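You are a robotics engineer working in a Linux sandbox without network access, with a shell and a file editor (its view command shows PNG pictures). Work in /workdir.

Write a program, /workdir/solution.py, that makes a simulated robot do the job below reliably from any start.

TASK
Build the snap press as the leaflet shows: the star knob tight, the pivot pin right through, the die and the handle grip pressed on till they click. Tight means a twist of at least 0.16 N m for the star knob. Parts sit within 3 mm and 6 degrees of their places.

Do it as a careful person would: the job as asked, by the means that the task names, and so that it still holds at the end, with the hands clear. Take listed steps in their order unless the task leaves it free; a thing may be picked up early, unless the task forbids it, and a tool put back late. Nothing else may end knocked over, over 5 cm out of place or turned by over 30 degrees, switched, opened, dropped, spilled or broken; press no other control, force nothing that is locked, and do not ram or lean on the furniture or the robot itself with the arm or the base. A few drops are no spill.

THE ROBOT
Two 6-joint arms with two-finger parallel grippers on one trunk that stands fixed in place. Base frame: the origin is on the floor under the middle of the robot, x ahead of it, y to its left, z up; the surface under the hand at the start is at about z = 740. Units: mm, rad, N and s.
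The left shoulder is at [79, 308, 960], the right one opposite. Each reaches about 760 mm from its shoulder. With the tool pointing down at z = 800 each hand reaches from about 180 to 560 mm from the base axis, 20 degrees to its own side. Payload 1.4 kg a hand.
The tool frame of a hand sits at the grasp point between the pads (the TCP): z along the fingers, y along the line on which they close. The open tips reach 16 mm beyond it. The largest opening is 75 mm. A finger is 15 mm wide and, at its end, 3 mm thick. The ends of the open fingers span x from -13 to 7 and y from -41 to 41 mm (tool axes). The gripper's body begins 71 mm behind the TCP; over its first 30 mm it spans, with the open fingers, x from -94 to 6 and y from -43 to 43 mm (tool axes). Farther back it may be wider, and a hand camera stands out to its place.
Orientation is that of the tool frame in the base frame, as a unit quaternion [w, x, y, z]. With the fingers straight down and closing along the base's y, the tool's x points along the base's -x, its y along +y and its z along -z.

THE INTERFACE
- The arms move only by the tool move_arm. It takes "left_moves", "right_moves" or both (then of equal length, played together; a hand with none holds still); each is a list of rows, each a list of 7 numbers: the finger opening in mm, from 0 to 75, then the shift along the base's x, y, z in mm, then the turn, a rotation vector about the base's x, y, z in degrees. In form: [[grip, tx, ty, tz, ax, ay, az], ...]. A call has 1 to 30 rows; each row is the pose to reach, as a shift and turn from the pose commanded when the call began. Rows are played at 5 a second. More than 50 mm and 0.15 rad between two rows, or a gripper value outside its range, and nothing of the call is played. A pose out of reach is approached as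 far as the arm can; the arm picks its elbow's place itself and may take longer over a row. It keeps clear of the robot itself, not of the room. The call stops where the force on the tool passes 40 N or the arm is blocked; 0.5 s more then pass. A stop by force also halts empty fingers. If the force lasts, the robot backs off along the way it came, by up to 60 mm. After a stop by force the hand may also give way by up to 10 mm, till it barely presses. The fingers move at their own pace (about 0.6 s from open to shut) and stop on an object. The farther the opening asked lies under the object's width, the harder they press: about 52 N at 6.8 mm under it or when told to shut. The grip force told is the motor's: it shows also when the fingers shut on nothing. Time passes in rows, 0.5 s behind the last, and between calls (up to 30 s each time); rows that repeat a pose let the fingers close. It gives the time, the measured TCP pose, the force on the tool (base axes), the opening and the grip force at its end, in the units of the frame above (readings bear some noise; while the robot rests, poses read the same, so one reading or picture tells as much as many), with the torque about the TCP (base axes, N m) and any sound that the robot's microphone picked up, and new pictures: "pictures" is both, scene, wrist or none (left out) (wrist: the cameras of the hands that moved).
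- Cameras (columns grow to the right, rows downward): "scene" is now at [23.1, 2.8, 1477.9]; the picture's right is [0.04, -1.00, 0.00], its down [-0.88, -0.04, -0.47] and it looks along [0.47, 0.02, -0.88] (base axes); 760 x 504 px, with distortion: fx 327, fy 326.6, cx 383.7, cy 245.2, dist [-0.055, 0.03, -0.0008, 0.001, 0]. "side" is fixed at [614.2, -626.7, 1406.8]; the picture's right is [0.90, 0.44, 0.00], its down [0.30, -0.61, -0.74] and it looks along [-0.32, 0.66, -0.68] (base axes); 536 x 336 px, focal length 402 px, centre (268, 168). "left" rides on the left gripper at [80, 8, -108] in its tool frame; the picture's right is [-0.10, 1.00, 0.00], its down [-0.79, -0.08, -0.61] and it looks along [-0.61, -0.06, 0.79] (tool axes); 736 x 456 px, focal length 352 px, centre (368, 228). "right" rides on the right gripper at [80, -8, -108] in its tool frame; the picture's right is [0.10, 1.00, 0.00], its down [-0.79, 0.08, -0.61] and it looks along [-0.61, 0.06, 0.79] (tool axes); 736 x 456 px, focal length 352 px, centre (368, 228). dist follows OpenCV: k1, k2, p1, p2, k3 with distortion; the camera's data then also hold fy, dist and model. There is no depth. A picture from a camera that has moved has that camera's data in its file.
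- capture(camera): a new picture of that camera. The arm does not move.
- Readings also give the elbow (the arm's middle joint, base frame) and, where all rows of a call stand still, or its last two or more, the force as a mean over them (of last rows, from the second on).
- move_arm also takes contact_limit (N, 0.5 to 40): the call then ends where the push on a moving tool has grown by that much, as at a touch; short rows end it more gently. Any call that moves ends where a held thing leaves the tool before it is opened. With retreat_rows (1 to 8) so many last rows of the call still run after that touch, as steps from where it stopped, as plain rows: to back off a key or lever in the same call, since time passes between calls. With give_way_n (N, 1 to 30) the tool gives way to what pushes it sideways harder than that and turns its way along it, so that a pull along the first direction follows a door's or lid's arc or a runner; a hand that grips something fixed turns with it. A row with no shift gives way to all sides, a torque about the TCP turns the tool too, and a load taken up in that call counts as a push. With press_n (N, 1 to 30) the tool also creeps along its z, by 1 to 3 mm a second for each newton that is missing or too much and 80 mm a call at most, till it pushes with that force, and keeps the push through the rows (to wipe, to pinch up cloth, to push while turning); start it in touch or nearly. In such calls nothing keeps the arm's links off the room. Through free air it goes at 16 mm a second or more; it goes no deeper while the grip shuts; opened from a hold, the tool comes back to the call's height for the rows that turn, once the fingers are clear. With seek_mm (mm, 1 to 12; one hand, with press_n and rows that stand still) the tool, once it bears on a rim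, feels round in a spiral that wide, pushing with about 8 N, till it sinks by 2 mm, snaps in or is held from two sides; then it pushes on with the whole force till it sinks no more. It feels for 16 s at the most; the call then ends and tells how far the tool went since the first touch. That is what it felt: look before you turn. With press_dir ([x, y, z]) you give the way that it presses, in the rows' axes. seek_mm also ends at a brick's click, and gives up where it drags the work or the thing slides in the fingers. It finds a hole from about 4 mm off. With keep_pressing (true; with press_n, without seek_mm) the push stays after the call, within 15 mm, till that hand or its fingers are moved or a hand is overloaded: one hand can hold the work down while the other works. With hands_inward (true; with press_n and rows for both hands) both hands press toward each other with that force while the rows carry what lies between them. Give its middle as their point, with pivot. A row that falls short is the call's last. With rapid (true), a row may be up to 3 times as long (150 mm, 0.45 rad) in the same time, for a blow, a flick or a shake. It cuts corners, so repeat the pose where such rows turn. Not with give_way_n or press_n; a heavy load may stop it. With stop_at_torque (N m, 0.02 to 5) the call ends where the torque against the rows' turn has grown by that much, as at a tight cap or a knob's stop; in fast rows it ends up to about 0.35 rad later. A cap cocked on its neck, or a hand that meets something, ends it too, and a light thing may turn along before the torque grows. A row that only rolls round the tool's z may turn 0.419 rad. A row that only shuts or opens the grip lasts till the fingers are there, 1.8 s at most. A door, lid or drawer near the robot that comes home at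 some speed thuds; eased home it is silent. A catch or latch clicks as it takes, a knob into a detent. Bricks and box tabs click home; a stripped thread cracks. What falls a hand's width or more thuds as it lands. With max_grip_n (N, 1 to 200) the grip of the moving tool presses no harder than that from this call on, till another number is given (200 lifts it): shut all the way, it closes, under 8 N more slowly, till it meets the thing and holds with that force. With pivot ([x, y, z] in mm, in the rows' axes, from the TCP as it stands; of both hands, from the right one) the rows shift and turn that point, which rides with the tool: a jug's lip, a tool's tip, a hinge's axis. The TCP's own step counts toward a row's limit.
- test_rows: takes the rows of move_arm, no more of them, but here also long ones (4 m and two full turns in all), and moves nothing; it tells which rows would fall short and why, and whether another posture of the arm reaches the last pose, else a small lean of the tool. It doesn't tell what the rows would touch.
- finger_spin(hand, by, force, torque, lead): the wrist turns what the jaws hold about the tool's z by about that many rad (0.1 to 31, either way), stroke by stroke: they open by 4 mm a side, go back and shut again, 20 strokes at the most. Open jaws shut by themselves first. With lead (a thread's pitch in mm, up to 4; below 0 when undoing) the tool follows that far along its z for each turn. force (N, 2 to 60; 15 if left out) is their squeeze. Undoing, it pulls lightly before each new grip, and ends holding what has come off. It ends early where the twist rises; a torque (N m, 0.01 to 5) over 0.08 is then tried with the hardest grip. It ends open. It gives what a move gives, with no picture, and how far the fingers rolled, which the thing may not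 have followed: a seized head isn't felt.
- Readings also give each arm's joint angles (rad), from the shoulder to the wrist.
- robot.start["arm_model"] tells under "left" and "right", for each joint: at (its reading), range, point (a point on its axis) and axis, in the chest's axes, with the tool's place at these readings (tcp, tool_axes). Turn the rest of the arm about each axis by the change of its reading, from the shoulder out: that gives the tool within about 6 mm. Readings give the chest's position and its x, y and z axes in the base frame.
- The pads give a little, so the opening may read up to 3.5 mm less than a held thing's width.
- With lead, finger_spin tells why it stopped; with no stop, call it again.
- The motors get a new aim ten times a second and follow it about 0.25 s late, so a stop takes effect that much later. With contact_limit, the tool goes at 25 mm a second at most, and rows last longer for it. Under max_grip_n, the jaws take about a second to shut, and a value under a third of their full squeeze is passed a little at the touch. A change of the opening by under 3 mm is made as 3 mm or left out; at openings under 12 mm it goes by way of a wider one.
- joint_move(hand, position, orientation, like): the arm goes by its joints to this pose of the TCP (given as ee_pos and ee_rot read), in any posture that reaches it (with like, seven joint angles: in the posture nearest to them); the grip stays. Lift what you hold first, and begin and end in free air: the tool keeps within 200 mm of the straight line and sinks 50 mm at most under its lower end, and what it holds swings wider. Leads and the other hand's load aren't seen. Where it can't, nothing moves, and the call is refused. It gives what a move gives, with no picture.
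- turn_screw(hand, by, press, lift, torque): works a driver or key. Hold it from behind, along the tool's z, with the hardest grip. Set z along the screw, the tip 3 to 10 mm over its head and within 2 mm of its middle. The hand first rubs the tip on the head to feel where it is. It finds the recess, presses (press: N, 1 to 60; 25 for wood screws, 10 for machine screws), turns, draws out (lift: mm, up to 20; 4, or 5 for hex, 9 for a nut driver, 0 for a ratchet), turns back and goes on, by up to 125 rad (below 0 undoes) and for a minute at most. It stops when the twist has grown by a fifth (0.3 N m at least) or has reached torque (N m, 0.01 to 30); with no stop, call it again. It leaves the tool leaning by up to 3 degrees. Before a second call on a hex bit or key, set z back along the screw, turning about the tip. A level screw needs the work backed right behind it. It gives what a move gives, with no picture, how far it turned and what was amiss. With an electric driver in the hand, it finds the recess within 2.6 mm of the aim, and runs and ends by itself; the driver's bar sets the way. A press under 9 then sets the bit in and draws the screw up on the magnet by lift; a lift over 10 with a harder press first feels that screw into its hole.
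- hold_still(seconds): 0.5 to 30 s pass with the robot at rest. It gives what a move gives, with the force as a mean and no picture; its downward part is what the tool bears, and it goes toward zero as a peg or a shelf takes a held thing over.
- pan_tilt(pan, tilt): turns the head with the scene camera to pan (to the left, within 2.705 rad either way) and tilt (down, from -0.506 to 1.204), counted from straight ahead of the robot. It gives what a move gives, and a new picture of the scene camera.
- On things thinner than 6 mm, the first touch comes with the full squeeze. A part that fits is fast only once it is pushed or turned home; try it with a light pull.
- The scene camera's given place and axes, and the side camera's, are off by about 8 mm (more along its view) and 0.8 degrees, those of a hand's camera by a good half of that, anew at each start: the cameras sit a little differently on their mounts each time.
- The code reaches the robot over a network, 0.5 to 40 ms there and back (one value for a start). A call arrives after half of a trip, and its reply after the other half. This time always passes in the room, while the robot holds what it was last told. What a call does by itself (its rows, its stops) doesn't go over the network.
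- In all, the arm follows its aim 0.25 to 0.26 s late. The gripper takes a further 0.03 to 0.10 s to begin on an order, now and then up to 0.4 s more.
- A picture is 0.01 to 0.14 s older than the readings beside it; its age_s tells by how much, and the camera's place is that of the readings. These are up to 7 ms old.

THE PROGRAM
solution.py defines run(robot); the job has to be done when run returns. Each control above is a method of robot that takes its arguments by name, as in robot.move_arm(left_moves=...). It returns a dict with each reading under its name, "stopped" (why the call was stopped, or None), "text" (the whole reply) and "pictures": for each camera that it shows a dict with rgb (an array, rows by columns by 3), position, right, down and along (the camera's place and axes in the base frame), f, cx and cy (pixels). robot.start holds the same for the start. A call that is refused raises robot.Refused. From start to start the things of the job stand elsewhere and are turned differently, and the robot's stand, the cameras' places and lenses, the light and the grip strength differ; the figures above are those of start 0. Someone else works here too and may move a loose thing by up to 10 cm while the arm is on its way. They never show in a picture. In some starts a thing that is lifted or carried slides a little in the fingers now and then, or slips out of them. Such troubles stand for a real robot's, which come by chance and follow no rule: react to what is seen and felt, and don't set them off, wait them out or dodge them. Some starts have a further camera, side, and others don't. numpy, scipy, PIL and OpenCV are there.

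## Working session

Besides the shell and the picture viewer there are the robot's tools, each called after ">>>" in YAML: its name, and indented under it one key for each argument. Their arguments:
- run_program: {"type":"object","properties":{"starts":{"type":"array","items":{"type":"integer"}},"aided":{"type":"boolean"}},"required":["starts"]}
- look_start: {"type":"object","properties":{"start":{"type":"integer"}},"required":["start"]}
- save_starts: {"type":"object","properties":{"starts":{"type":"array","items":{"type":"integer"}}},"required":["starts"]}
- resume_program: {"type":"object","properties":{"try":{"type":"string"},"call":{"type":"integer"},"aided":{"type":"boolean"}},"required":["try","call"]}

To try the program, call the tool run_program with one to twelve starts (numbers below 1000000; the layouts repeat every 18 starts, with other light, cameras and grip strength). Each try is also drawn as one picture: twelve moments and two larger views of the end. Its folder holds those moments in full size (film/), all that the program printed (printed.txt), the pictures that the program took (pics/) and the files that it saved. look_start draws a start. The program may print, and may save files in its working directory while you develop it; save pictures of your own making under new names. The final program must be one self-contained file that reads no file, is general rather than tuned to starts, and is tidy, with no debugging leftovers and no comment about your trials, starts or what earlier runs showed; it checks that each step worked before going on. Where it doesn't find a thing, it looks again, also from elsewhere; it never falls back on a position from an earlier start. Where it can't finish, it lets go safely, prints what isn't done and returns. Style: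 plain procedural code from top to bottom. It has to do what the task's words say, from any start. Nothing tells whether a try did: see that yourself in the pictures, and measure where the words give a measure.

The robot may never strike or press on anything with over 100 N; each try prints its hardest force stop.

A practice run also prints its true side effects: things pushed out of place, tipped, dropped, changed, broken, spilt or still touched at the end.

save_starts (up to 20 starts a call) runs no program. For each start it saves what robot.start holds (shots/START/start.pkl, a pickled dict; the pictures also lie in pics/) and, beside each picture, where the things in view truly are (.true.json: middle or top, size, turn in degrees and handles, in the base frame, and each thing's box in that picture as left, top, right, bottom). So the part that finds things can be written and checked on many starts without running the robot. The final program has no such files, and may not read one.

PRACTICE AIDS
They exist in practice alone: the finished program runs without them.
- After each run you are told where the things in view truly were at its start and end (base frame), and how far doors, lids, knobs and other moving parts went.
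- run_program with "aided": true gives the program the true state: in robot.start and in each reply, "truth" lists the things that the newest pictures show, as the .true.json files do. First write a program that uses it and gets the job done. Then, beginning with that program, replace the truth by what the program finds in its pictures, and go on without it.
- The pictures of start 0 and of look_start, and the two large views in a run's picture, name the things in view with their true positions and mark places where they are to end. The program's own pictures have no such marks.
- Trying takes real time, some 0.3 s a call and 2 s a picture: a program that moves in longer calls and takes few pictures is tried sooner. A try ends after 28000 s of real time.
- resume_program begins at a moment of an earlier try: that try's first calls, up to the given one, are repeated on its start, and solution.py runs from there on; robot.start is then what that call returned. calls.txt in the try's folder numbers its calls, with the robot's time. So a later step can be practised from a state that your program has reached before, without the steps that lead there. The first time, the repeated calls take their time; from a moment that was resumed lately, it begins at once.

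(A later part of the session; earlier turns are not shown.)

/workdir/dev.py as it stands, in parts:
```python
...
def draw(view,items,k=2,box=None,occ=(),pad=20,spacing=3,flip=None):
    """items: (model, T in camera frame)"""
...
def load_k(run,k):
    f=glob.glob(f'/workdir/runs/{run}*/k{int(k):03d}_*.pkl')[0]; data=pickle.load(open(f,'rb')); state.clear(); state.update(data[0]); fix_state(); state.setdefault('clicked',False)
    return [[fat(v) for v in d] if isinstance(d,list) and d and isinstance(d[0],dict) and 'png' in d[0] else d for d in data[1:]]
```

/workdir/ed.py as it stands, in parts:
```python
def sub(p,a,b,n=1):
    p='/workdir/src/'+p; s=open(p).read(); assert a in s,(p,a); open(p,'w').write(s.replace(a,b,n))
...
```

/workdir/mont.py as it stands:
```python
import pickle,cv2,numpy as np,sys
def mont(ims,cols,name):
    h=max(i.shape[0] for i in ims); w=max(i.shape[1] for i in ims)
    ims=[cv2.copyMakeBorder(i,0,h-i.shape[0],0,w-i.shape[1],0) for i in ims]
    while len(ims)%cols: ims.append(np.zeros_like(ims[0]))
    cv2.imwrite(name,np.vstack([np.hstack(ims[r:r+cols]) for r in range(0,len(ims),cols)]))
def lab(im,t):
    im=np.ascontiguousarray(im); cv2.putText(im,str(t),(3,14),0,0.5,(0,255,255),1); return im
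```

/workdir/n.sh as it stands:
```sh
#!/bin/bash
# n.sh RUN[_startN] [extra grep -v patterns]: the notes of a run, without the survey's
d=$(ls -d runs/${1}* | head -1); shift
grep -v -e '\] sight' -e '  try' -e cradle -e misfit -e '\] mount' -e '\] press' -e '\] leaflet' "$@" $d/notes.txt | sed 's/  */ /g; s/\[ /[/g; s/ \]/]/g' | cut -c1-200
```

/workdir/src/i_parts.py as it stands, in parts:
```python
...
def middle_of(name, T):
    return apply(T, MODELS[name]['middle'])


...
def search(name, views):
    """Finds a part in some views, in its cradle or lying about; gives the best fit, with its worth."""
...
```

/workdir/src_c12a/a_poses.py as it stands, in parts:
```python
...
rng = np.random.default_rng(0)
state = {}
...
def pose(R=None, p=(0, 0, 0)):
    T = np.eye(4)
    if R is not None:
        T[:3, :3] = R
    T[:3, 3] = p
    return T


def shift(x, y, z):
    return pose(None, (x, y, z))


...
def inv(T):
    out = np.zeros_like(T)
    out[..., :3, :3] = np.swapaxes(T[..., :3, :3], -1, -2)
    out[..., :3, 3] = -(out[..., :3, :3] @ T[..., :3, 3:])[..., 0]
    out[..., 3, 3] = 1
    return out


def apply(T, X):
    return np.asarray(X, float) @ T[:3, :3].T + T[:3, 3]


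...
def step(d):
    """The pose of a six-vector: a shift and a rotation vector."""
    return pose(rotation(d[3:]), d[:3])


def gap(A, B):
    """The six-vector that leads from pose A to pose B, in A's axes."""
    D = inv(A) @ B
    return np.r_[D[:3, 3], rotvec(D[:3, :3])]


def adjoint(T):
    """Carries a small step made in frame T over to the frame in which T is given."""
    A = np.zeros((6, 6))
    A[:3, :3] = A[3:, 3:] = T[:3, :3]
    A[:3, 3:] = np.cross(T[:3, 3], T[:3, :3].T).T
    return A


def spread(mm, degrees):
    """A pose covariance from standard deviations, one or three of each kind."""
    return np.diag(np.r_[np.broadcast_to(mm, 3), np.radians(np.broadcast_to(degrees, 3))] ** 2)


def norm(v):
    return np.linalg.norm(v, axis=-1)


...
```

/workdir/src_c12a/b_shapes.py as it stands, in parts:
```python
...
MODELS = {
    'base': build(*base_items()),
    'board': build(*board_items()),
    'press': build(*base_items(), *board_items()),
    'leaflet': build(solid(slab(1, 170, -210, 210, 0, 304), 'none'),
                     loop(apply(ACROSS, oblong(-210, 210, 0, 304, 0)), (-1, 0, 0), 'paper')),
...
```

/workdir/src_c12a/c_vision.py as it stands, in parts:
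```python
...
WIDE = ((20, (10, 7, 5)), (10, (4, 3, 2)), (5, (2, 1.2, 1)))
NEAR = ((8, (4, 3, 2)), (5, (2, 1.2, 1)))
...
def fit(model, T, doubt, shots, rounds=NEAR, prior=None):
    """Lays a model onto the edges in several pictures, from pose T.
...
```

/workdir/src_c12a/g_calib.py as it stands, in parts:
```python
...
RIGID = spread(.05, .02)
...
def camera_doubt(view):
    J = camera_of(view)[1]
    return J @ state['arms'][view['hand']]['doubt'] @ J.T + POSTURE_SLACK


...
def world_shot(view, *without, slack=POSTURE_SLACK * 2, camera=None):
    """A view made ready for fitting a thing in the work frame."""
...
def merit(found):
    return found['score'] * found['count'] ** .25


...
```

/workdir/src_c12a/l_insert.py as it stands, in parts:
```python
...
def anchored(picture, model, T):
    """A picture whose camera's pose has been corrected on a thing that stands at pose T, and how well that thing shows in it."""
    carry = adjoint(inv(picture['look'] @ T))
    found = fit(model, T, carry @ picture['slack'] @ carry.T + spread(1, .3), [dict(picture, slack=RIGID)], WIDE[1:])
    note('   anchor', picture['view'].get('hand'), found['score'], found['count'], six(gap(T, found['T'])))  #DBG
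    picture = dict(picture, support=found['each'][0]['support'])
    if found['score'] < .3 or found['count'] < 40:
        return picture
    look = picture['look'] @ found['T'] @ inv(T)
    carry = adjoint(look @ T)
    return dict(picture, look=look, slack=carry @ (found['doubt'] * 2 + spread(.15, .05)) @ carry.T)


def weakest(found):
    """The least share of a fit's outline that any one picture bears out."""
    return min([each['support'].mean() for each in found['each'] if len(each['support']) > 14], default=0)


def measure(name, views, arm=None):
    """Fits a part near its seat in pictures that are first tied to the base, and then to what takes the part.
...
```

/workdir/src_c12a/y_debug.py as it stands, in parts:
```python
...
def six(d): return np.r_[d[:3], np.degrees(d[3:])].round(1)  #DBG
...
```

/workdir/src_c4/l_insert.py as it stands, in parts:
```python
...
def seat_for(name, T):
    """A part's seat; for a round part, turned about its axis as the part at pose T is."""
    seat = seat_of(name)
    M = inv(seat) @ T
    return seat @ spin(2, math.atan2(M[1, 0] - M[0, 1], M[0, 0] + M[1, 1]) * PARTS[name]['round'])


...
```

View /workdir/v/a.png

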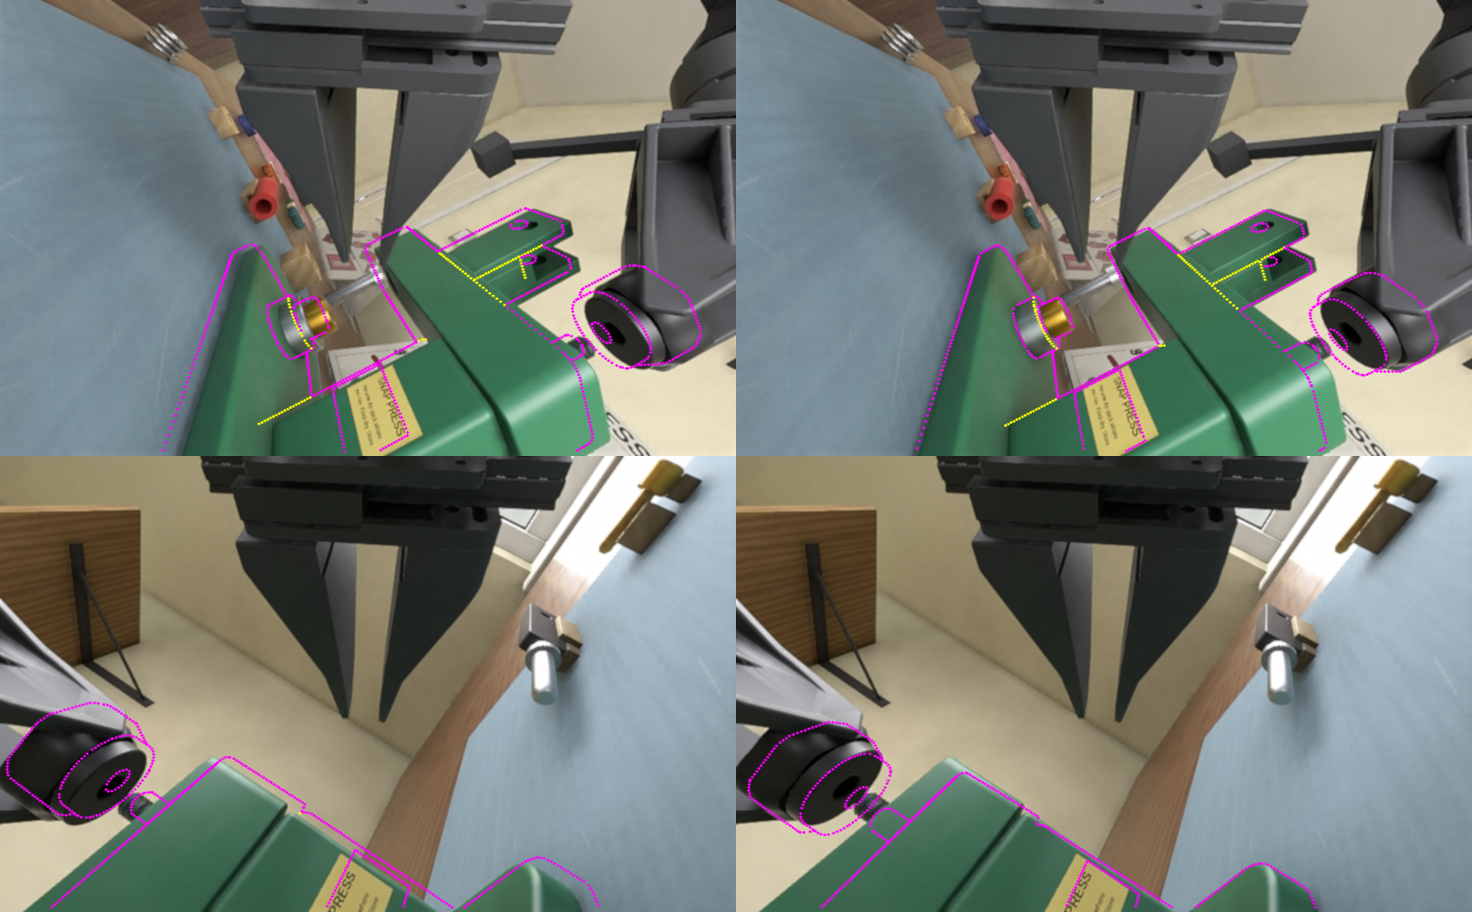

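```bash
cd /workdir && cat runs/04[5-9]*/notes.txt | grep -E "anchor (left|right)" | awk '{for(i=1;i<=NF;i++) if($i=="anchor"){s=$(i+2);c=$(i+3)}; if(c>=40){b=int(s*10); h[b]++}} END{for(i=0;i<10;i++) print i/10,h[i]}'
cat > t62.py <<'E'
from dev import *
import dev,sys
np.set_printoptions(precision=1,suppress=True,linewidth=200)
ims=[]
for run,k,i in [('049_start116',41,1),('049_start116',60,1)]:
    views,T0,T1=load_k(run,k); v=views[i]
    p=world_shot(v,'base',slack=camera_doubt(v)*2+spread(1,.2)); T=state['things']['base']
    carry=adjoint(inv(p['look']@T)); D=carry@p['slack']@carry.T+spread(1,.3)
    print(np.sqrt(np.diag(p['slack']))*[1,1,1,57,57,57],v['read'],v['way'])
    res=[]
    for s in range(30):
        st=T@step(rng.multivariate_normal(np.zeros(6),D*2))
        f=fit(MODELS['base'],st,D*4,[dict(p,slack=RIGID)],WIDE[1:],T); res.append(f)
    res.sort(key=lambda f:-merit(f))
    for f in res[:4]: print(round(f['score'],2),f['count'],six(gap(T,f['T'])),six(gap(inv(p['look']),inv(p['look']@f['T']@inv(T)))))
    look=p['look']@res[0]['T']@inv(T)
    ims.append(draw(v,[(MODELS[n],look@state['things'][n]) for n in ('base','head','knob','die')],k=1))
cv2.imwrite('v/a.png',np.hstack(ims))
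E
python3 t62.py
```

```text
0 7
0.1 27
0.2 78
0.3 157
0.4 281
0.5 563
0.6 795
0.7 686
0.8 127
0.9 3
[3.5 2.2 2.9 0.5 0.7 0.4] [ 0.9  0.9  0.4 -2.7 -0.3  1. ] [ 0.7  1.   0.9 -1.  -0.9  1. ]
0.55 205 [ 3.6  0.8  4.4  0.5 -0.1 -0.2] [ 3.6  1.  -1.9  0.   0.5 -0. ]
0.38 195 [ 7.6  6.4  2.   2.  -2.   1.2] [-3.7  9.8 -3.7  2.3  1.7  1. ]
0.35 210 [ 7.6  6.8  1.8  1.9 -1.7  1.2] [-3.2  9.7 -4.3  2.2  1.6  0.7]
0.34 207 [ 7.7  7.2  1.6  1.9 -1.5  1.2] [-3.   9.7 -4.9  2.1  1.6  0.6]
[4.4 2.8 1.8 0.4 0.3 0.7] [ 0.8  0.8  0.4 -2.2 -1.2 -1.7] [ 1.   1.   0.9 -1.  -1.  -1. ]
0.59 126 [ 2.2  2.7  4.2  0.7 -0.3  0.4] [-4.   0.2 -0.6 -0.4  0.2 -0.7]
0.59 125 [ 2.1  2.7  4.1  0.6 -0.3  0.5] [-3.8  0.1 -0.7 -0.5  0.1 -0.7]
0.59 128 [ 2.2  2.6  4.2  0.6 -0.3  0.4] [-4.   0.2 -0.6 -0.5  0.1 -0.7]
0.59 124 [ 2.1  2.7  4.2  0.6 -0.4  0.4] [-3.8  0.1 -0.5 -0.5  0.1 -0.7]
```

View /workdir/v/a.png

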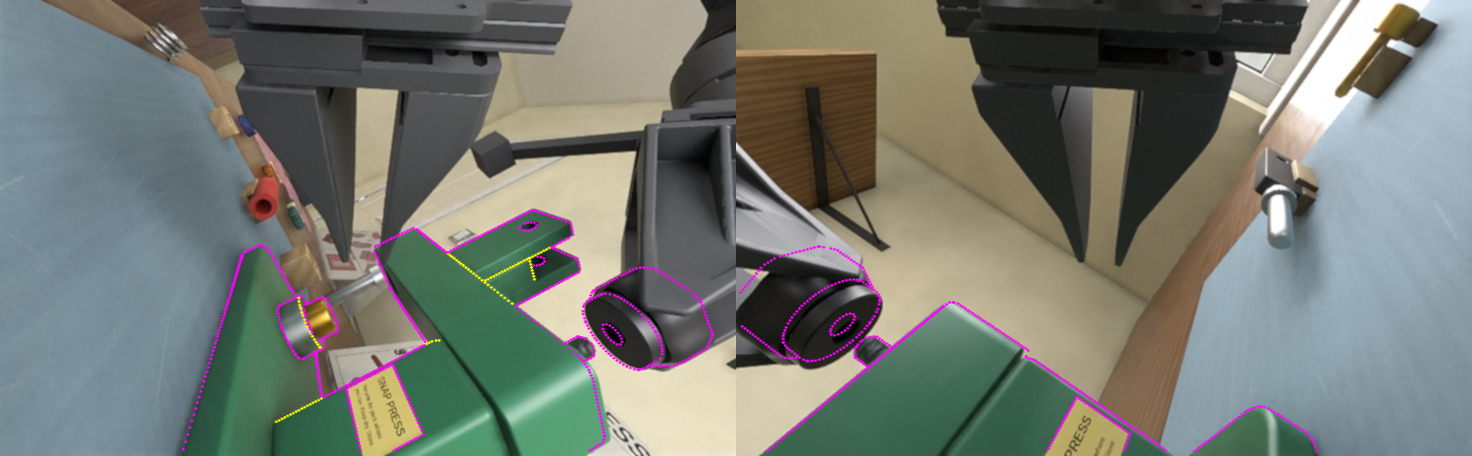

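```bash
cd /workdir && cat > t63.py <<'E'
from dev import *
import dev,sys,re,time
np.set_printoptions(precision=1,suppress=True,linewidth=200)
half=int(sys.argv[1]); out=[]
for d in sorted(glob.glob('runs/04[5-9]*'))[half::2]:
    seen=[]
    for f in sorted(glob.glob(d+'/k*_measure.pkl')):
        k=f.split('/k')[-1][:3]
        try: views,T0,T1=load_k(d[5:],k)
        except Exception as e: continue
        for i,v in enumerate(views):
            if any(h==v['hand'] and norm(r-v['read'])<.12 for h,r in seen): continue
            seen.append((v['hand'],v['read']))
            p=world_shot(v,'base',slack=camera_doubt(v)*2+spread(1,.2)); T=state['things']['base']
            carry=adjoint(inv(p['look']@T)); D=carry@p['slack']@carry.T+spread(1,.3); S=[dict(p,slack=RIGID)]
            f0=fit(MODELS['base'],T,D,S,WIDE[1:])
            if f0['count']<40 or f0['score']>.55: continue
            fs={'old':[f0],'wide':[fit(MODELS['base'],T,D,S,WIDE)],'near':[fit(MODELS['base'],T,D,S,NEAR)]}
            cam=inv(p['look'])
            fs['shift']=[fit(MODELS['base'],cam@shift(*s)@p['look']@T,D,S,WIDE[1:],T) for s in np.vstack([np.eye(3),-np.eye(3)])*4]
            fs['shiftn']=[fit(MODELS['base'],cam@shift(*s)@p['look']@T,D,S,NEAR,T) for s in np.vstack([np.eye(3),-np.eye(3)])*4]
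            fs['rand']=[fit(MODELS['base'],T@step(rng.multivariate_normal(np.zeros(6),D)),D,S,WIDE[1:],T) for _ in range(12)]
            best={n:max(x,key=merit) for n,x in fs.items()}; top=max(best.values(),key=merit)
            pt=apply(inv(T),T1[:3,3])
            print(d[5:],k,i,f0['count'],' '.join('%s %.2f %.1f'%(n,b['score'],norm(apply(b['T'],pt)-apply(top['T'],pt))) for n,b in best.items()),flush=True)
E
export OMP_NUM_THREADS=1 OPENBLAS_NUM_THREADS=1; time (python3 t63.py 0 > /tmp/a1.txt 2>&1 &  python3 t63.py 1 > /tmp/a2.txt 2>&1; wait); cat /tmp/a1.txt /tmp/a2.txt | wc -l;  cat /tmp/a1.txt /tmp/a2.txt | awk '{m=0; for(i=6;i<=NF;i+=3) if($i>m)m=$i; if(m>$6+.06) print}'
```

```text
154
045_start103 024 2 241 old 0.50 3.4 wide 0.50 3.4 near 0.50 3.4 shift 0.65 0.0 shiftn 0.65 0.1 rand 0.65 0.0
045_start103 193 0 124 old 0.13 2.8 wide 0.23 0.0 near 0.09 6.8 shift 0.21 0.2 shiftn 0.20 0.3 rand 0.21 0.5
045_start103 199 0 151 old 0.02 11.3 wide 0.31 0.0 near 0.02 11.6 shift 0.25 0.9 shiftn 0.12 2.9 rand 0.14 9.4
045_start103 206 0 135 old 0.03 8.9 wide 0.27 0.1 near 0.03 11.8 shift 0.27 0.0 shiftn 0.23 0.3 rand 0.12 9.0
045_start106 010 1 217 old 0.30 3.8 wide 0.52 0.0 near 0.31 3.1 shift 0.52 0.0 shiftn 0.51 0.0 rand 0.53 0.0
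047_start111 014 1 238 old 0.40 1.6 wide 0.60 0.1 near 0.40 1.6 shift 0.61 0.1 shiftn 0.61 0.1 rand 0.61 0.0
047_start113 043 1 109 old 0.45 2.9 wide 0.53 0.1 near 0.41 4.0 shift 0.53 0.0 shiftn 0.53 0.0 rand 0.54 0.0
049_start115 028 0 40 old 0.43 2.3 wide 0.45 1.9 near 0.45 2.1 shift 0.51 0.2 shiftn 0.52 0.2 rand 0.56 0.0
049_start122 006 1 249 old 0.32 8.7 wide 0.72 0.0 near 0.31 8.2 shift 0.72 0.1 shiftn 0.72 0.0 rand 0.72 0.1
049_start122 014 2 190 old 0.34 5.6 wide 0.68 0.0 near 0.24 7.3 shift 0.67 0.1 shiftn 0.67 0.1 rand 0.68 0.0
046_start120 014 1 323 old 0.29 5.5 wide 0.70 0.0 near 0.30 5.7 shift 0.70 0.0 shiftn 0.51 1.8 rand 0.70 0.0
046_start136 039 1 127 old 0.46 7.8 wide 0.64 0.0 near 0.46 7.9 shift 0.63 0.1 shiftn 0.63 0.2 rand 0.65 0.0
046_start136 049 2 205 old 0.46 9.1 wide 0.72 0.0 near 0.46 9.0 shift 0.72 0.0 shiftn 0.72 0.1 rand 0.73 0.0
047_start110 010 2 204 old 0.44 2.5 wide 0.66 0.0 near 0.44 2.5 shift 0.66 0.0 shiftn 0.66 0.0 rand 0.66 0.1
047_start110 032 0 90 old 0.41 0.1 wide 0.43 0.0 near 0.41 0.1 shift 0.39 0.2 shiftn 0.41 0.1 rand 0.51 0.0
049_start116 035 1 196 old 0.35 4.6 wide 0.55 0.0 near 0.32 4.0 shift 0.55 0.0 shiftn 0.55 0.0 rand 0.55 0.0
049_start116 041 2 210 old 0.38 7.7 wide 0.65 0.0 near 0.33 7.8 shift 0.64 0.0 shiftn 0.65 0.0 rand 0.65 0.0
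049_start116 056 1 115 old 0.41 7.6 wide 0.41 7.7 near 0.27 5.4 shift 0.60 0.0 shiftn 0.60 0.0 rand 0.61 0.0
049_start121 062 1 155 old 0.42 2.9 wide 0.65 0.0 near 0.37 5.3 shift 0.65 0.0 shiftn 0.65 0.1 rand 0.55 2.9
real	0m58.553s
user	1m48.710s
sys	0m1.427s
```

```bash
cd /workdir && python3 - <<'E'
from ed import *
sub('l_insert.py','''    found = fit(model, T, carry @ picture['slack'] @ carry.T + spread(1, .3), [dict(picture, slack=RIGID)], WIDE[1:])
''','''    doubt, fixed = carry @ picture['slack'] @ carry.T + spread(1, .3), [dict(picture, slack=RIGID)]
    found = fit(model, T, doubt, fixed, WIDE[1:])
    if found['score'] < .6 and found['count'] > 25:
        starts = [(T, WIDE)] + [(pose(None, 4 * side * axis) @ T, WIDE[1:]) for axis in picture['look'][:3, :3] for side in (-1, 1)]
        other = max([fit(model, start, doubt, fixed, rounds, T) for start, rounds in starts], key=merit)
        found = other if merit(other) > 1.15 * merit(found) else found
''')
E
cat > t64.py <<'E'
from dev import *
import dev,io,contextlib,sys,re
np.set_printoptions(precision=1,suppress=True,linewidth=200)
half=int(sys.argv[1])
for d in sorted(glob.glob('runs/04[5-9]*'))[half::2]:
    for l in open(d+'/notes.txt').read().split('\n'):
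        m=re.search(r'measure (\w+) k(\d+)@\d+ ([\d.]+)',l)
        if not m: continue
        name=m.group(1); views,T0,T1=load_k(d[5:],m.group(2))
        arm=next((a for a in state['arms'].values() if a['held']),None)
        state['things'][name]=T0; dev.keep=lambda *a:''
        try:
            with contextlib.redirect_stdout(io.StringIO()): f=measure(name,views,arm)
        except Setback as e: print(d[5:],name,m.group(2),'SETBACK',e); continue
        dv=norm(middle_of(name,f['T'])-middle_of(name,T1))
        print(d[5:],name,m.group(2),'%.1f'%dv,'old',m.group(3),'new %.2f'%f['score'],'weak %.2f'%weakest(f),six(gap(seat_for(name,T1),T1)),six(gap(seat_for(name,f['T']),f['T'])),flush=True)
E
export OMP_NUM_THREADS=1 OPENBLAS_NUM_THREADS=1; time (timeout 560 python3 t64.py 0 > /tmp/a1.txt 2>&1 &  timeout 560 python3 t64.py 1 > /tmp/a2.txt 2>&1; wait); cat /tmp/a1.txt /tmp/a2.txt | wc -l;  cat /tmp/a1.txt /tmp/a2.txt | awk '$4>1.2'
```

```text
1076
045_start103 die 027 1.6 old 0.59 new 0.60 weak 0.59 [-0.9  0.4  2.5  0.1  2.4  0. ] [-0.3  0.3  1.1 -0.5  2.5  0. ]
045_start103 ram 124 2.2 old 0.68 new 0.69 weak 0.71 [-0.4 -3.   1.1 -1.   0.2 -0. ] [ 0.8 -1.2  1.  -1.3 -0.4 -0. ]
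045_start103 pin 161 1.3 old 0.55 new 0.59 weak 0.53 [ 1.7 -0.1  9.4 -0.7  0.3 -0. ] [ 0.4  0.1 10.2 -0.3  0.7 -0. ]
045_start103 grip 199 10.0 old 0.58 new 0.45 weak 0.39 [-0.1  0.5 10.4  0.2 -1.3  0. ] [-6.9  2.8  2.5  1.5 -0.2  0. ]
045_start103 grip 201 10.5 old 0.46 new 0.59 weak 0.52 [ -1.1  14.8  -9.5 -10.8   3.5  -0. ] [ -8.2  18.  -18.1  -9.5   5.1  -0. ]
045_start103 grip 203 8.5 old 0.5 new 0.59 weak 0.50 [ -0.5  13.4 -13.7 -11.    3.9  -0. ] [ -7.7  18.  -18.1  -9.5   4.9   0. ]
045_start103 grip 205 7.9 old 0.52 new 0.59 weak 0.51 [ -1.7  13.7 -13.8 -11.1   3.5   0. ] [ -8.3  18.1 -18.1  -9.7   4.3  -0. ]
045_start106 grip 130 1.9 old 0.81 new 0.82 weak 0.79 [ 1.2  2.8 -0.7 -1.3  0.8  0. ] [-0.4  2.3 -0.5 -1.2  0.7  0. ]
045_start106 grip 132 1.7 old 0.81 new 0.81 weak 0.78 [ 1.2  3.  -1.  -2.   1.   0. ] [ 0.   2.9 -0.2 -1.7  0.8 -0. ]
047_start109 ram 082 4.2 old 0.66 new 0.59 weak 0.59 [-3.2 -0.7 86.6  0.1  0.3  0. ] [-2.9 -1.6 90.7 -0.1  0.2  0. ]
047_start109 pin 127 2.6 old 0.51 new 0.49 weak 0.46 [ 5.4  1.3  0.5  1.7 -6.8 -0. ] [ 0.  -0.   0.8 -0.  -0.2  0. ]
047_start109 pin 162 2.0 old 0.4 new 0.36 weak 0.30 [ 1.6  3.6  9.4  3.  -2.2  0. ] [-0.1  0.3  8.6 -0.6 -0.1  0. ]
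047_start111 lever 088 2.6 old 0.67 new 0.72 weak 0.70 [-1.7  0.7 32.  -0.3  0.1  0.3] [-1.  -0.4 29.3  0.1  0.4  0.5]
047_start111 lever 090 2.4 old 0.75 new 0.73 weak 0.73 [ 1.4 -0.2 35.3  0.4  0.4  0.5] [ 1.7 -0.7 32.7  0.7  0.5  0.4]
047_start111 lever 092 1.5 old 0.77 new 0.77 weak 0.69 [-0.  -0.3 34.2  0.3  0.7 -0.1] [ 0.9 -0.4 32.4  0.8  0.9  0.1]
047_start111 pin 108 2.8 old 0.53 new 0.53 weak 0.40 [-4.1  0.5  9.5 -0.4  4.5 -0. ] [ 0.2  0.4  8.3 -1.   0.5  0. ]
047_start113 die 012 1.5 old 0.68 new 0.56 weak 0.20 [-4.2 -1.   0.3 -2.3 10.7  0. ] [-5.5 -1.5  1.7 -3.1 14.2  0. ]
047_start113 knob 043 2.1 old 0.56 new 0.58 weak 0.56 [-0.2 -0.3 34.9 -0.3  0.4 -0. ] [-0.8  0.8 36.6 -0.1  0.3 -0. ]
047_start113 knob 045 2.1 old 0.58 new 0.59 weak 0.57 [ 0.6 -0.3 37.7 -0.4  0.2  0. ] [ 0.   0.8 39.5 -0.   0.  -0. ]
047_start113 knob 047 2.2 old 0.6 new 0.61 weak 0.61 [-0.8 -0.5 26.4  0.4  0.4  0. ] [-1.4  0.6 28.2  0.6  0.3 -0. ]
049_start115 head 028 1.6 old 0.59 new 0.60 weak 0.56 [ 0.1  0.3  3.  -0.2 -0.9 -0.3] [ 0.4  0.3  1.4 -0.  -0.5 -0.3]
049_start122 die 006 5.1 old 0.53 new 0.58 weak 0.56 [-4.6 -1.  38.7 -0.4 33.1  0. ] [-1.  -1.  32.  -0.1  5.  -0. ]
049_start122 die 016 1.3 old 0.49 new 0.46 weak 0.37 [-0.9 -2.  15.2  1.1  0.5  0. ] [-0.8 -1.9 13.9  1.  -0.3 -0. ]
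049_start122 die 018 1.3 old 0.49 new 0.48 weak 0.40 [-1.1 -2.5 15.3 -0.1 -0.1  0. ] [-1.1 -2.4 14.  -0.3 -0.5 -0. ]
049_start122 die 020 1.8 old 0.54 new 0.51 weak 0.49 [ 0.4  0.7 20.8 -0.2  1.3 -0. ] [ 0.6  0.8 19.  -0.3 -0.3  0. ]
049_start122 spring 071 1.3 old 0.52 new 0.53 weak 0.49 [ 0.6  0.1  0.9 -0.8 -3.2 -0. ] [ 1.3 -0.1 -0.2 -0.9 -3.3  0. ]
045_start105 ram 070 1.7 old 0.72 new 0.78 weak 0.78 [ 3.1 -0.4 87.3  1.1  0.  -0. ] [ 3.   0.  85.6  1.6  0.2  0. ]
046_start120 grip 123 1.6 old 0.79 new 0.81 weak 0.75 [ 1.5 -0.8 54.8  0.1  0.6  0. ] [ 1.8 -1.6 53.7  0.4  0.7 -0. ]
046_start120 grip 135 1.9 old 0.64 new 0.66 weak 0.57 [  5.2 -14.2  54.2   6.9   1.7   0. ] [  4.3 -13.2  54.9   7.2   0.8   0. ]
046_start120 grip 143 1.8 old 0.73 new 0.75 weak 0.73 [  7.  -14.8  51.9   7.    1.9   0. ] [  7.1 -13.2  52.7   7.    2.1  -0. ]
046_start136 knob 039 1.7 old 0.41 new 0.59 weak 0.59 [ 0.4 -0.5 38.3  0.1 -0.4 -0. ] [ 0.4 -0.8 36.7  0.3 -0.1 -0. ]
046_start136 knob 041 3.3 old 0.45 new 0.55 weak 0.53 [-0.6 -0.8 26.1 -0.  -0.  -0. ] [-0.  -1.  22.9 -0.1  0.1  0. ]
046_start136 knob 049 1.3 old 0.46 new 0.57 weak 0.55 [ 3.3 -2.3 27.3 -0.2  0.8 -0. ] [ 2.8 -2.4 26.1 -0.2  0.4  0. ]
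046_start136 knob 051 2.3 old 0.51 new 0.56 weak 0.46 [ 0.8  0.6  9.5 -0.5  0.2  0. ] [ 0.9 -0.   7.3 -0.2  0.6  0. ]
046_start136 knob 052 2.4 old 0.44 new 0.53 weak 0.52 [1.4 0.7 9.5 0.2 0.8 0. ] [1.1 0.1 7.2 0.5 1.5 0. ]
046_start136 spring 066 1.6 old 0.5 new 0.56 weak 0.46 [ 1.2  0.1 14.9 -0.   0.2 -0. ] [ 0.8  1.  13.7 -0.  -0.4  0. ]
046_start136 grip 128 4.0 old 0.63 new 0.67 weak 0.48 [-4.1 -0.7  0.8  0.6 -0.   0. ] [-0.1  0.2 -3.   0.9 -3.3  0. ]
047_start110 ram 081 4.8 old 0.69 new 0.63 weak 0.57 [-0.6  0.1 72.9 -0.1 -0.1 -0. ] [ 1.2 -3.9 75.  -0.2 -0.4 -0. ]
047_start112 head 024 2.5 old 0.56 new 0.55 weak 0.52 [ 0.2 -0.1 47.   0.1  0.3 -0. ] [-0.7  1.5 48.3 -0.2 -0.1  0.1]
049_start116 knob 041 4.9 old 0.47 new 0.56 weak 0.41 [ 0.5 -0.7 31.   1.5 -0.8  0. ] [ 0.1 -2.1 26.2  0.5 -0.3  0. ]
049_start116 knob 043 6.8 old 0.41 new 0.46 weak 0.23 [-3.5 -2.8 21.9 -0.7 -2.4  0. ] [-4.5 -4.7 15.3 -1.   1.4  0. ]
049_start116 knob 045 8.4 old 0.38 new 0.57 weak 0.43 [-6.3 -5.6 24.6 -1.5  3.8 -0. ] [-5.7 -5.9 16.2 -1.6  4.6  0. ]
049_start116 knob 056 2.6 old 0.32 new 0.55 weak 0.47 [ 0.2  1.6 37.2  0.9 -1.6 -0. ] [ 0.3  0.2 34.9  0.2 -0.8  0. ]
049_start116 knob 058 2.4 old 0.35 new 0.56 weak 0.46 [-0.9  0.7 36.8 -0.2  0.   0. ] [-1.  -0.7 34.8 -0.8  0.6  0. ]
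049_start116 knob 060 7.5 old 0.43 new 0.57 weak 0.58 [-1.6 -0.9 30.9 -0.1 -1.2 -0. ] [-1.1 -1.6 23.5 -0.2  0.7 -0. ]
049_start116 knob 062 8.8 old 0.43 new 0.58 weak 0.57 [ 1.2  1.1 29.1 -0.1 -0.4 -0. ] [ 1.9  0.7 20.4 -0.8  3.2 -0. ]
049_start116 knob 064 6.3 old 0.46 new 0.57 weak 0.57 [-0.   0.5 20.3  0.1  1.  -0. ] [ 1.5 -0.2 14.4 -0.4  3.5 -0. ]
049_start116 knob 066 6.0 old 0.49 new 0.56 weak 0.57 [ 2.   0.6 23.9  0.  -0.3  0. ] [ 2.9 -0.2 18.2 -0.3  2.8 -0. ]
049_start116 knob 068 2.3 old 0.38 new 0.53 weak 0.46 [ 0.4 -0.7 20.  -0.2  3.  -0. ] [ 1.4 -2.1 18.5  0.   2.8 -0. ]
049_start121 head 047 2.9 old 0.63 new 0.64 weak 0.62 [-1.9  1.  18.7  0.2 -0.8 -0.2] [ 0.4  1.5 19.   0.3 -0.5 -0.3]
049_start121 head 055 1.8 old 0.65 new 0.65 weak 0.63 [-1.3  0.8  0.5  0.  -0.7 -0.1] [-0.1  0.3  0.1  0.1  0.  -0.1]
049_start121 head 056 1.9 old 0.76 new 0.76 weak 0.72 [-0.5  1.8  1.4 -1.1 -1.  -0.4] [ 0.6  1.   0.9 -1.  -0.2 -0.3]
049_start121 knob 062 3.6 old 0.48 new 0.51 weak 0.47 [-2.2 -1.2 35.9 -0.3 -1.   0. ] [-5.  -0.9 34.  -0.5 -2.2  0. ]
049_start121 knob 064 2.2 old 0.53 new 0.51 weak 0.47 [-1.   0.8 36.6  0.4 -0.5 -0. ] [-3.   0.1 35.8  0.1 -0.   0. ]
049_start121 knob 066 2.4 old 0.5 new 0.51 weak 0.43 [ 0.3  0.5 25.7 -0.5  1.1  0. ] [-1.6 -0.4 24.7 -0.6  0.9 -0. ]
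049_start121 knob 068 1.5 old 0.44 new 0.43 weak 0.32 [ 1.2 -2.1 26.9 -0.3  2.2  0. ] [ 0.  -2.9 26.3 -0.5  2.3  0. ]
049_start121 knob 080 1.8 old 0.54 new 0.47 weak 0.30 [ 1.  -4.2 28.4 -0.7  1.  -0. ] [ 0.8 -2.8 27.3 -0.9  1.1 -0. ]
049_start121 knob 084 2.5 old 0.56 new 0.51 weak 0.35 [ 1.2  0.7 27.  -0.2 -0.6 -0. ] [ 0.7 -0.9 25.3 -0.2 -0.6  0. ]
049_start121 knob 086 2.2 old 0.56 new 0.52 weak 0.39 [-0.2  1.  25.9 -0.4  0.1  0. ] [-1.  -0.3 24.3  0.   0.2 -0. ]
049_start121 pin 190 1.7 old 0.43 new 0.37 weak 0.17 [ 0.5 -0.6 12.9 -0.5  1.7 -0. ] [ 0.4 -0.7 11.3 -0.3  0.5 -0. ]
real	4m19.351s
user	7m34.255s
sys	0m1.060s
```

```bash
cd /workdir && cat > t65.py <<'E'
from dev import *
import dev,sys
np.set_printoptions(precision=1,suppress=True,linewidth=200)
ims=[]
for a in sys.argv[1:]:
    run,k,name=a.split(':')
    views,T0,T1=load_k(run,k); arm=next((a for a in state['arms'].values() if a['held']),None)
    state['things'][name]=T0; dev.keep=lambda *a:''
    print(a); f=measure(name,views,arm)
    row=[]
    for e in f['each']:
        look=e['T']@inv(f['T']); v=e['shot']['view']
        row.append(draw(v,[(MODELS[name],e['T'])]+[(MODELS[n],look@state['things'][n]) for n in ('base','head') if n!=name],k=1))
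    row+=[row[0]*0]*(3-len(row)); ims.append(np.hstack(row))
cv2.imwrite('v/a.png',cv2.resize(np.vstack(ims),None,fx=.85,fy=.85,interpolation=cv2.INTER_AREA))
E
python3 t65.py 047_start109:82:ram 047_start110:81:ram 049_start121:68:knob; ./n.sh 047_start109 | grep -B7 "measure ram k082" | cut -c1-180;  ./n.sh 047_start110 | grep -B7 "measure ram k081" | cut -c1-180
```

```text
047_start109:82:ram
   anchor left 0.0 0 [0. 0. 0. 0. 0. 0.]
   anchor right 0.74 181 [-0.6  1.2  0.3  0.2 -0.1  0.1]
   receiver head 0.64 217 [ 0.1  0.1  0.  -0.2  0.1 -0.1]
   anchor left 0.39 43 [ 0.2  1.5 -5.   0.2  0.1  0. ]
   anchor right 0.71 180 [ 0.1  0.1  0.1 -0.1  0.1  0.1]
measure ram  0.59 [118, 99] [0.6 0.6] by [-3.6 -1.2  4.  -0.3  0.   0.3] seat [-1.7  2.9 90.7  0.2  0.1  0. ] sd [0.3 0.5 0.4]
047_start110:81:ram
   anchor left 0.0 0 [0. 0. 0. 0. 0. 0.]
   anchor right 0.75 201 [ 1.1 -0.3  0.7  0.1 -0.2 -0.3]
   receiver head 0.55 202 [ 0.4 -0.   0.1 -0.4 -0.2 -0.9]
   anchor left 0.39 49 [ 3.2  1.  -2.8  0.1  0.2  0.1]
   anchor right 0.65 145 [ 0.5 -0.  -0.3  0.1 -0.3  0.3]
measure ram  0.63 [129, 116] [0.7 0.6] by [ 1.6 -4.4  1.8 -0.2 -0.4 -0.8] seat [-3.5 -2.2 75.  -0.4  0.  -0. ] sd [0.4 0.5 0.3]
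049_start121:68:knob
   anchor left 0.0 0 [0. 0. 0. 0. 0. 0.]
   anchor right 0.65 161 [-3.2  1.9  4.4  0.5 -0.5 -1.1]
   anchor right 0.69 107 [-3.1  0.4  2.3  0.2 -0.4 -0.9]
slid2? 0.43 0.32 0.37 0.2 [-1.9  0.9  5.7  0.3  1.5  0.2]
measure knob  0.43 [42, 102, 99] [0.3 0.6 0.4] by [-0.3 -3.4  0.6 -0.   1.2  0.2] seat [ 2.9  0.  26.3 -2.3 -0.5  0. ] sd [0.4 0.4 0.3]
[446 118] hold ram k081@578 w 27.6 score 0.52 111 [-0.5 0. 0.2 0.2 2.1 -0.4] F [1.2 0.39 -1.5]
[446 118] anchor left 0.0 0 [0. 0. 0. 0. 0. 0.]
[446 118] anchor right 0.74 181 [-0.6 1.2 0.3 0.2 -0.1 0.1]
[446 118] receiver head 0.64 217 [0.1 0.1 0. -0.2 0.1 -0.1]
[446 118] anchor left 0.16 34 [0.7 -0.6 -1. 0.1 -0.2 0.5]
[446 118] anchor right 0.71 180 [0.1 0.1 0.1 -0.1 0.1 0.1]
[446 119] slid2? 0.42 0.28 0.66 0.59 [1.5 0.7 -3.4 -0.1 0.1 -0.1]
[446 119] measure ram k082@579 0.66 [119, 99] [0.59 0.76] by [-3.9 -0.3 -0. -0.1 0.1 0.1] seat [-0.7 3.2 86.6 0.3 -0.1 0.] sd [0.3 0.7 0.38]
[450 109] measure ram k079@579 0.69 [126, 127] [0.71 0.68] by [0.3 0.5 0.5 0.1 -0.1 0.1] seat [1.3 -0.6 87.1 -0.1 -0.3 -0.] sd [0.38 0.74 0.35]
[454 110] hold ram k080@584 w 28.2 score 0.68 127 [-0.4 -0. -1.4 -0.6 0.7 1.4] F [-0.1 0.3 -1.7]
[454 110] anchor left 0.0 0 [0. 0. 0. 0. 0. 0.]
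[454 110] anchor right 0.75 201 [1.1 -0.3 0.7 0.1 -0.2 -0.3]
[454 110] receiver head 0.55 207 [0.3 0. 0.1 -0.4 -0.1 -0.9]
[454 110] anchor left 0.28 72 [-2.9 0.9 -1.1 0. 0.3 -0.6]
[454 110] anchor right 0.63 146 [0.5 -0.1 -0.3 0.1 -0.3 0.3]
[454 110] measure ram k081@585 0.69 [127, 112] [0.7 0.71] by [-0.1 -0.4 -0.3 -0.1 -0. -0.1] seat [-0.1 0.6 72.9 -0.1 -0. 0.] sd [0.44 0.79 0.37]
```

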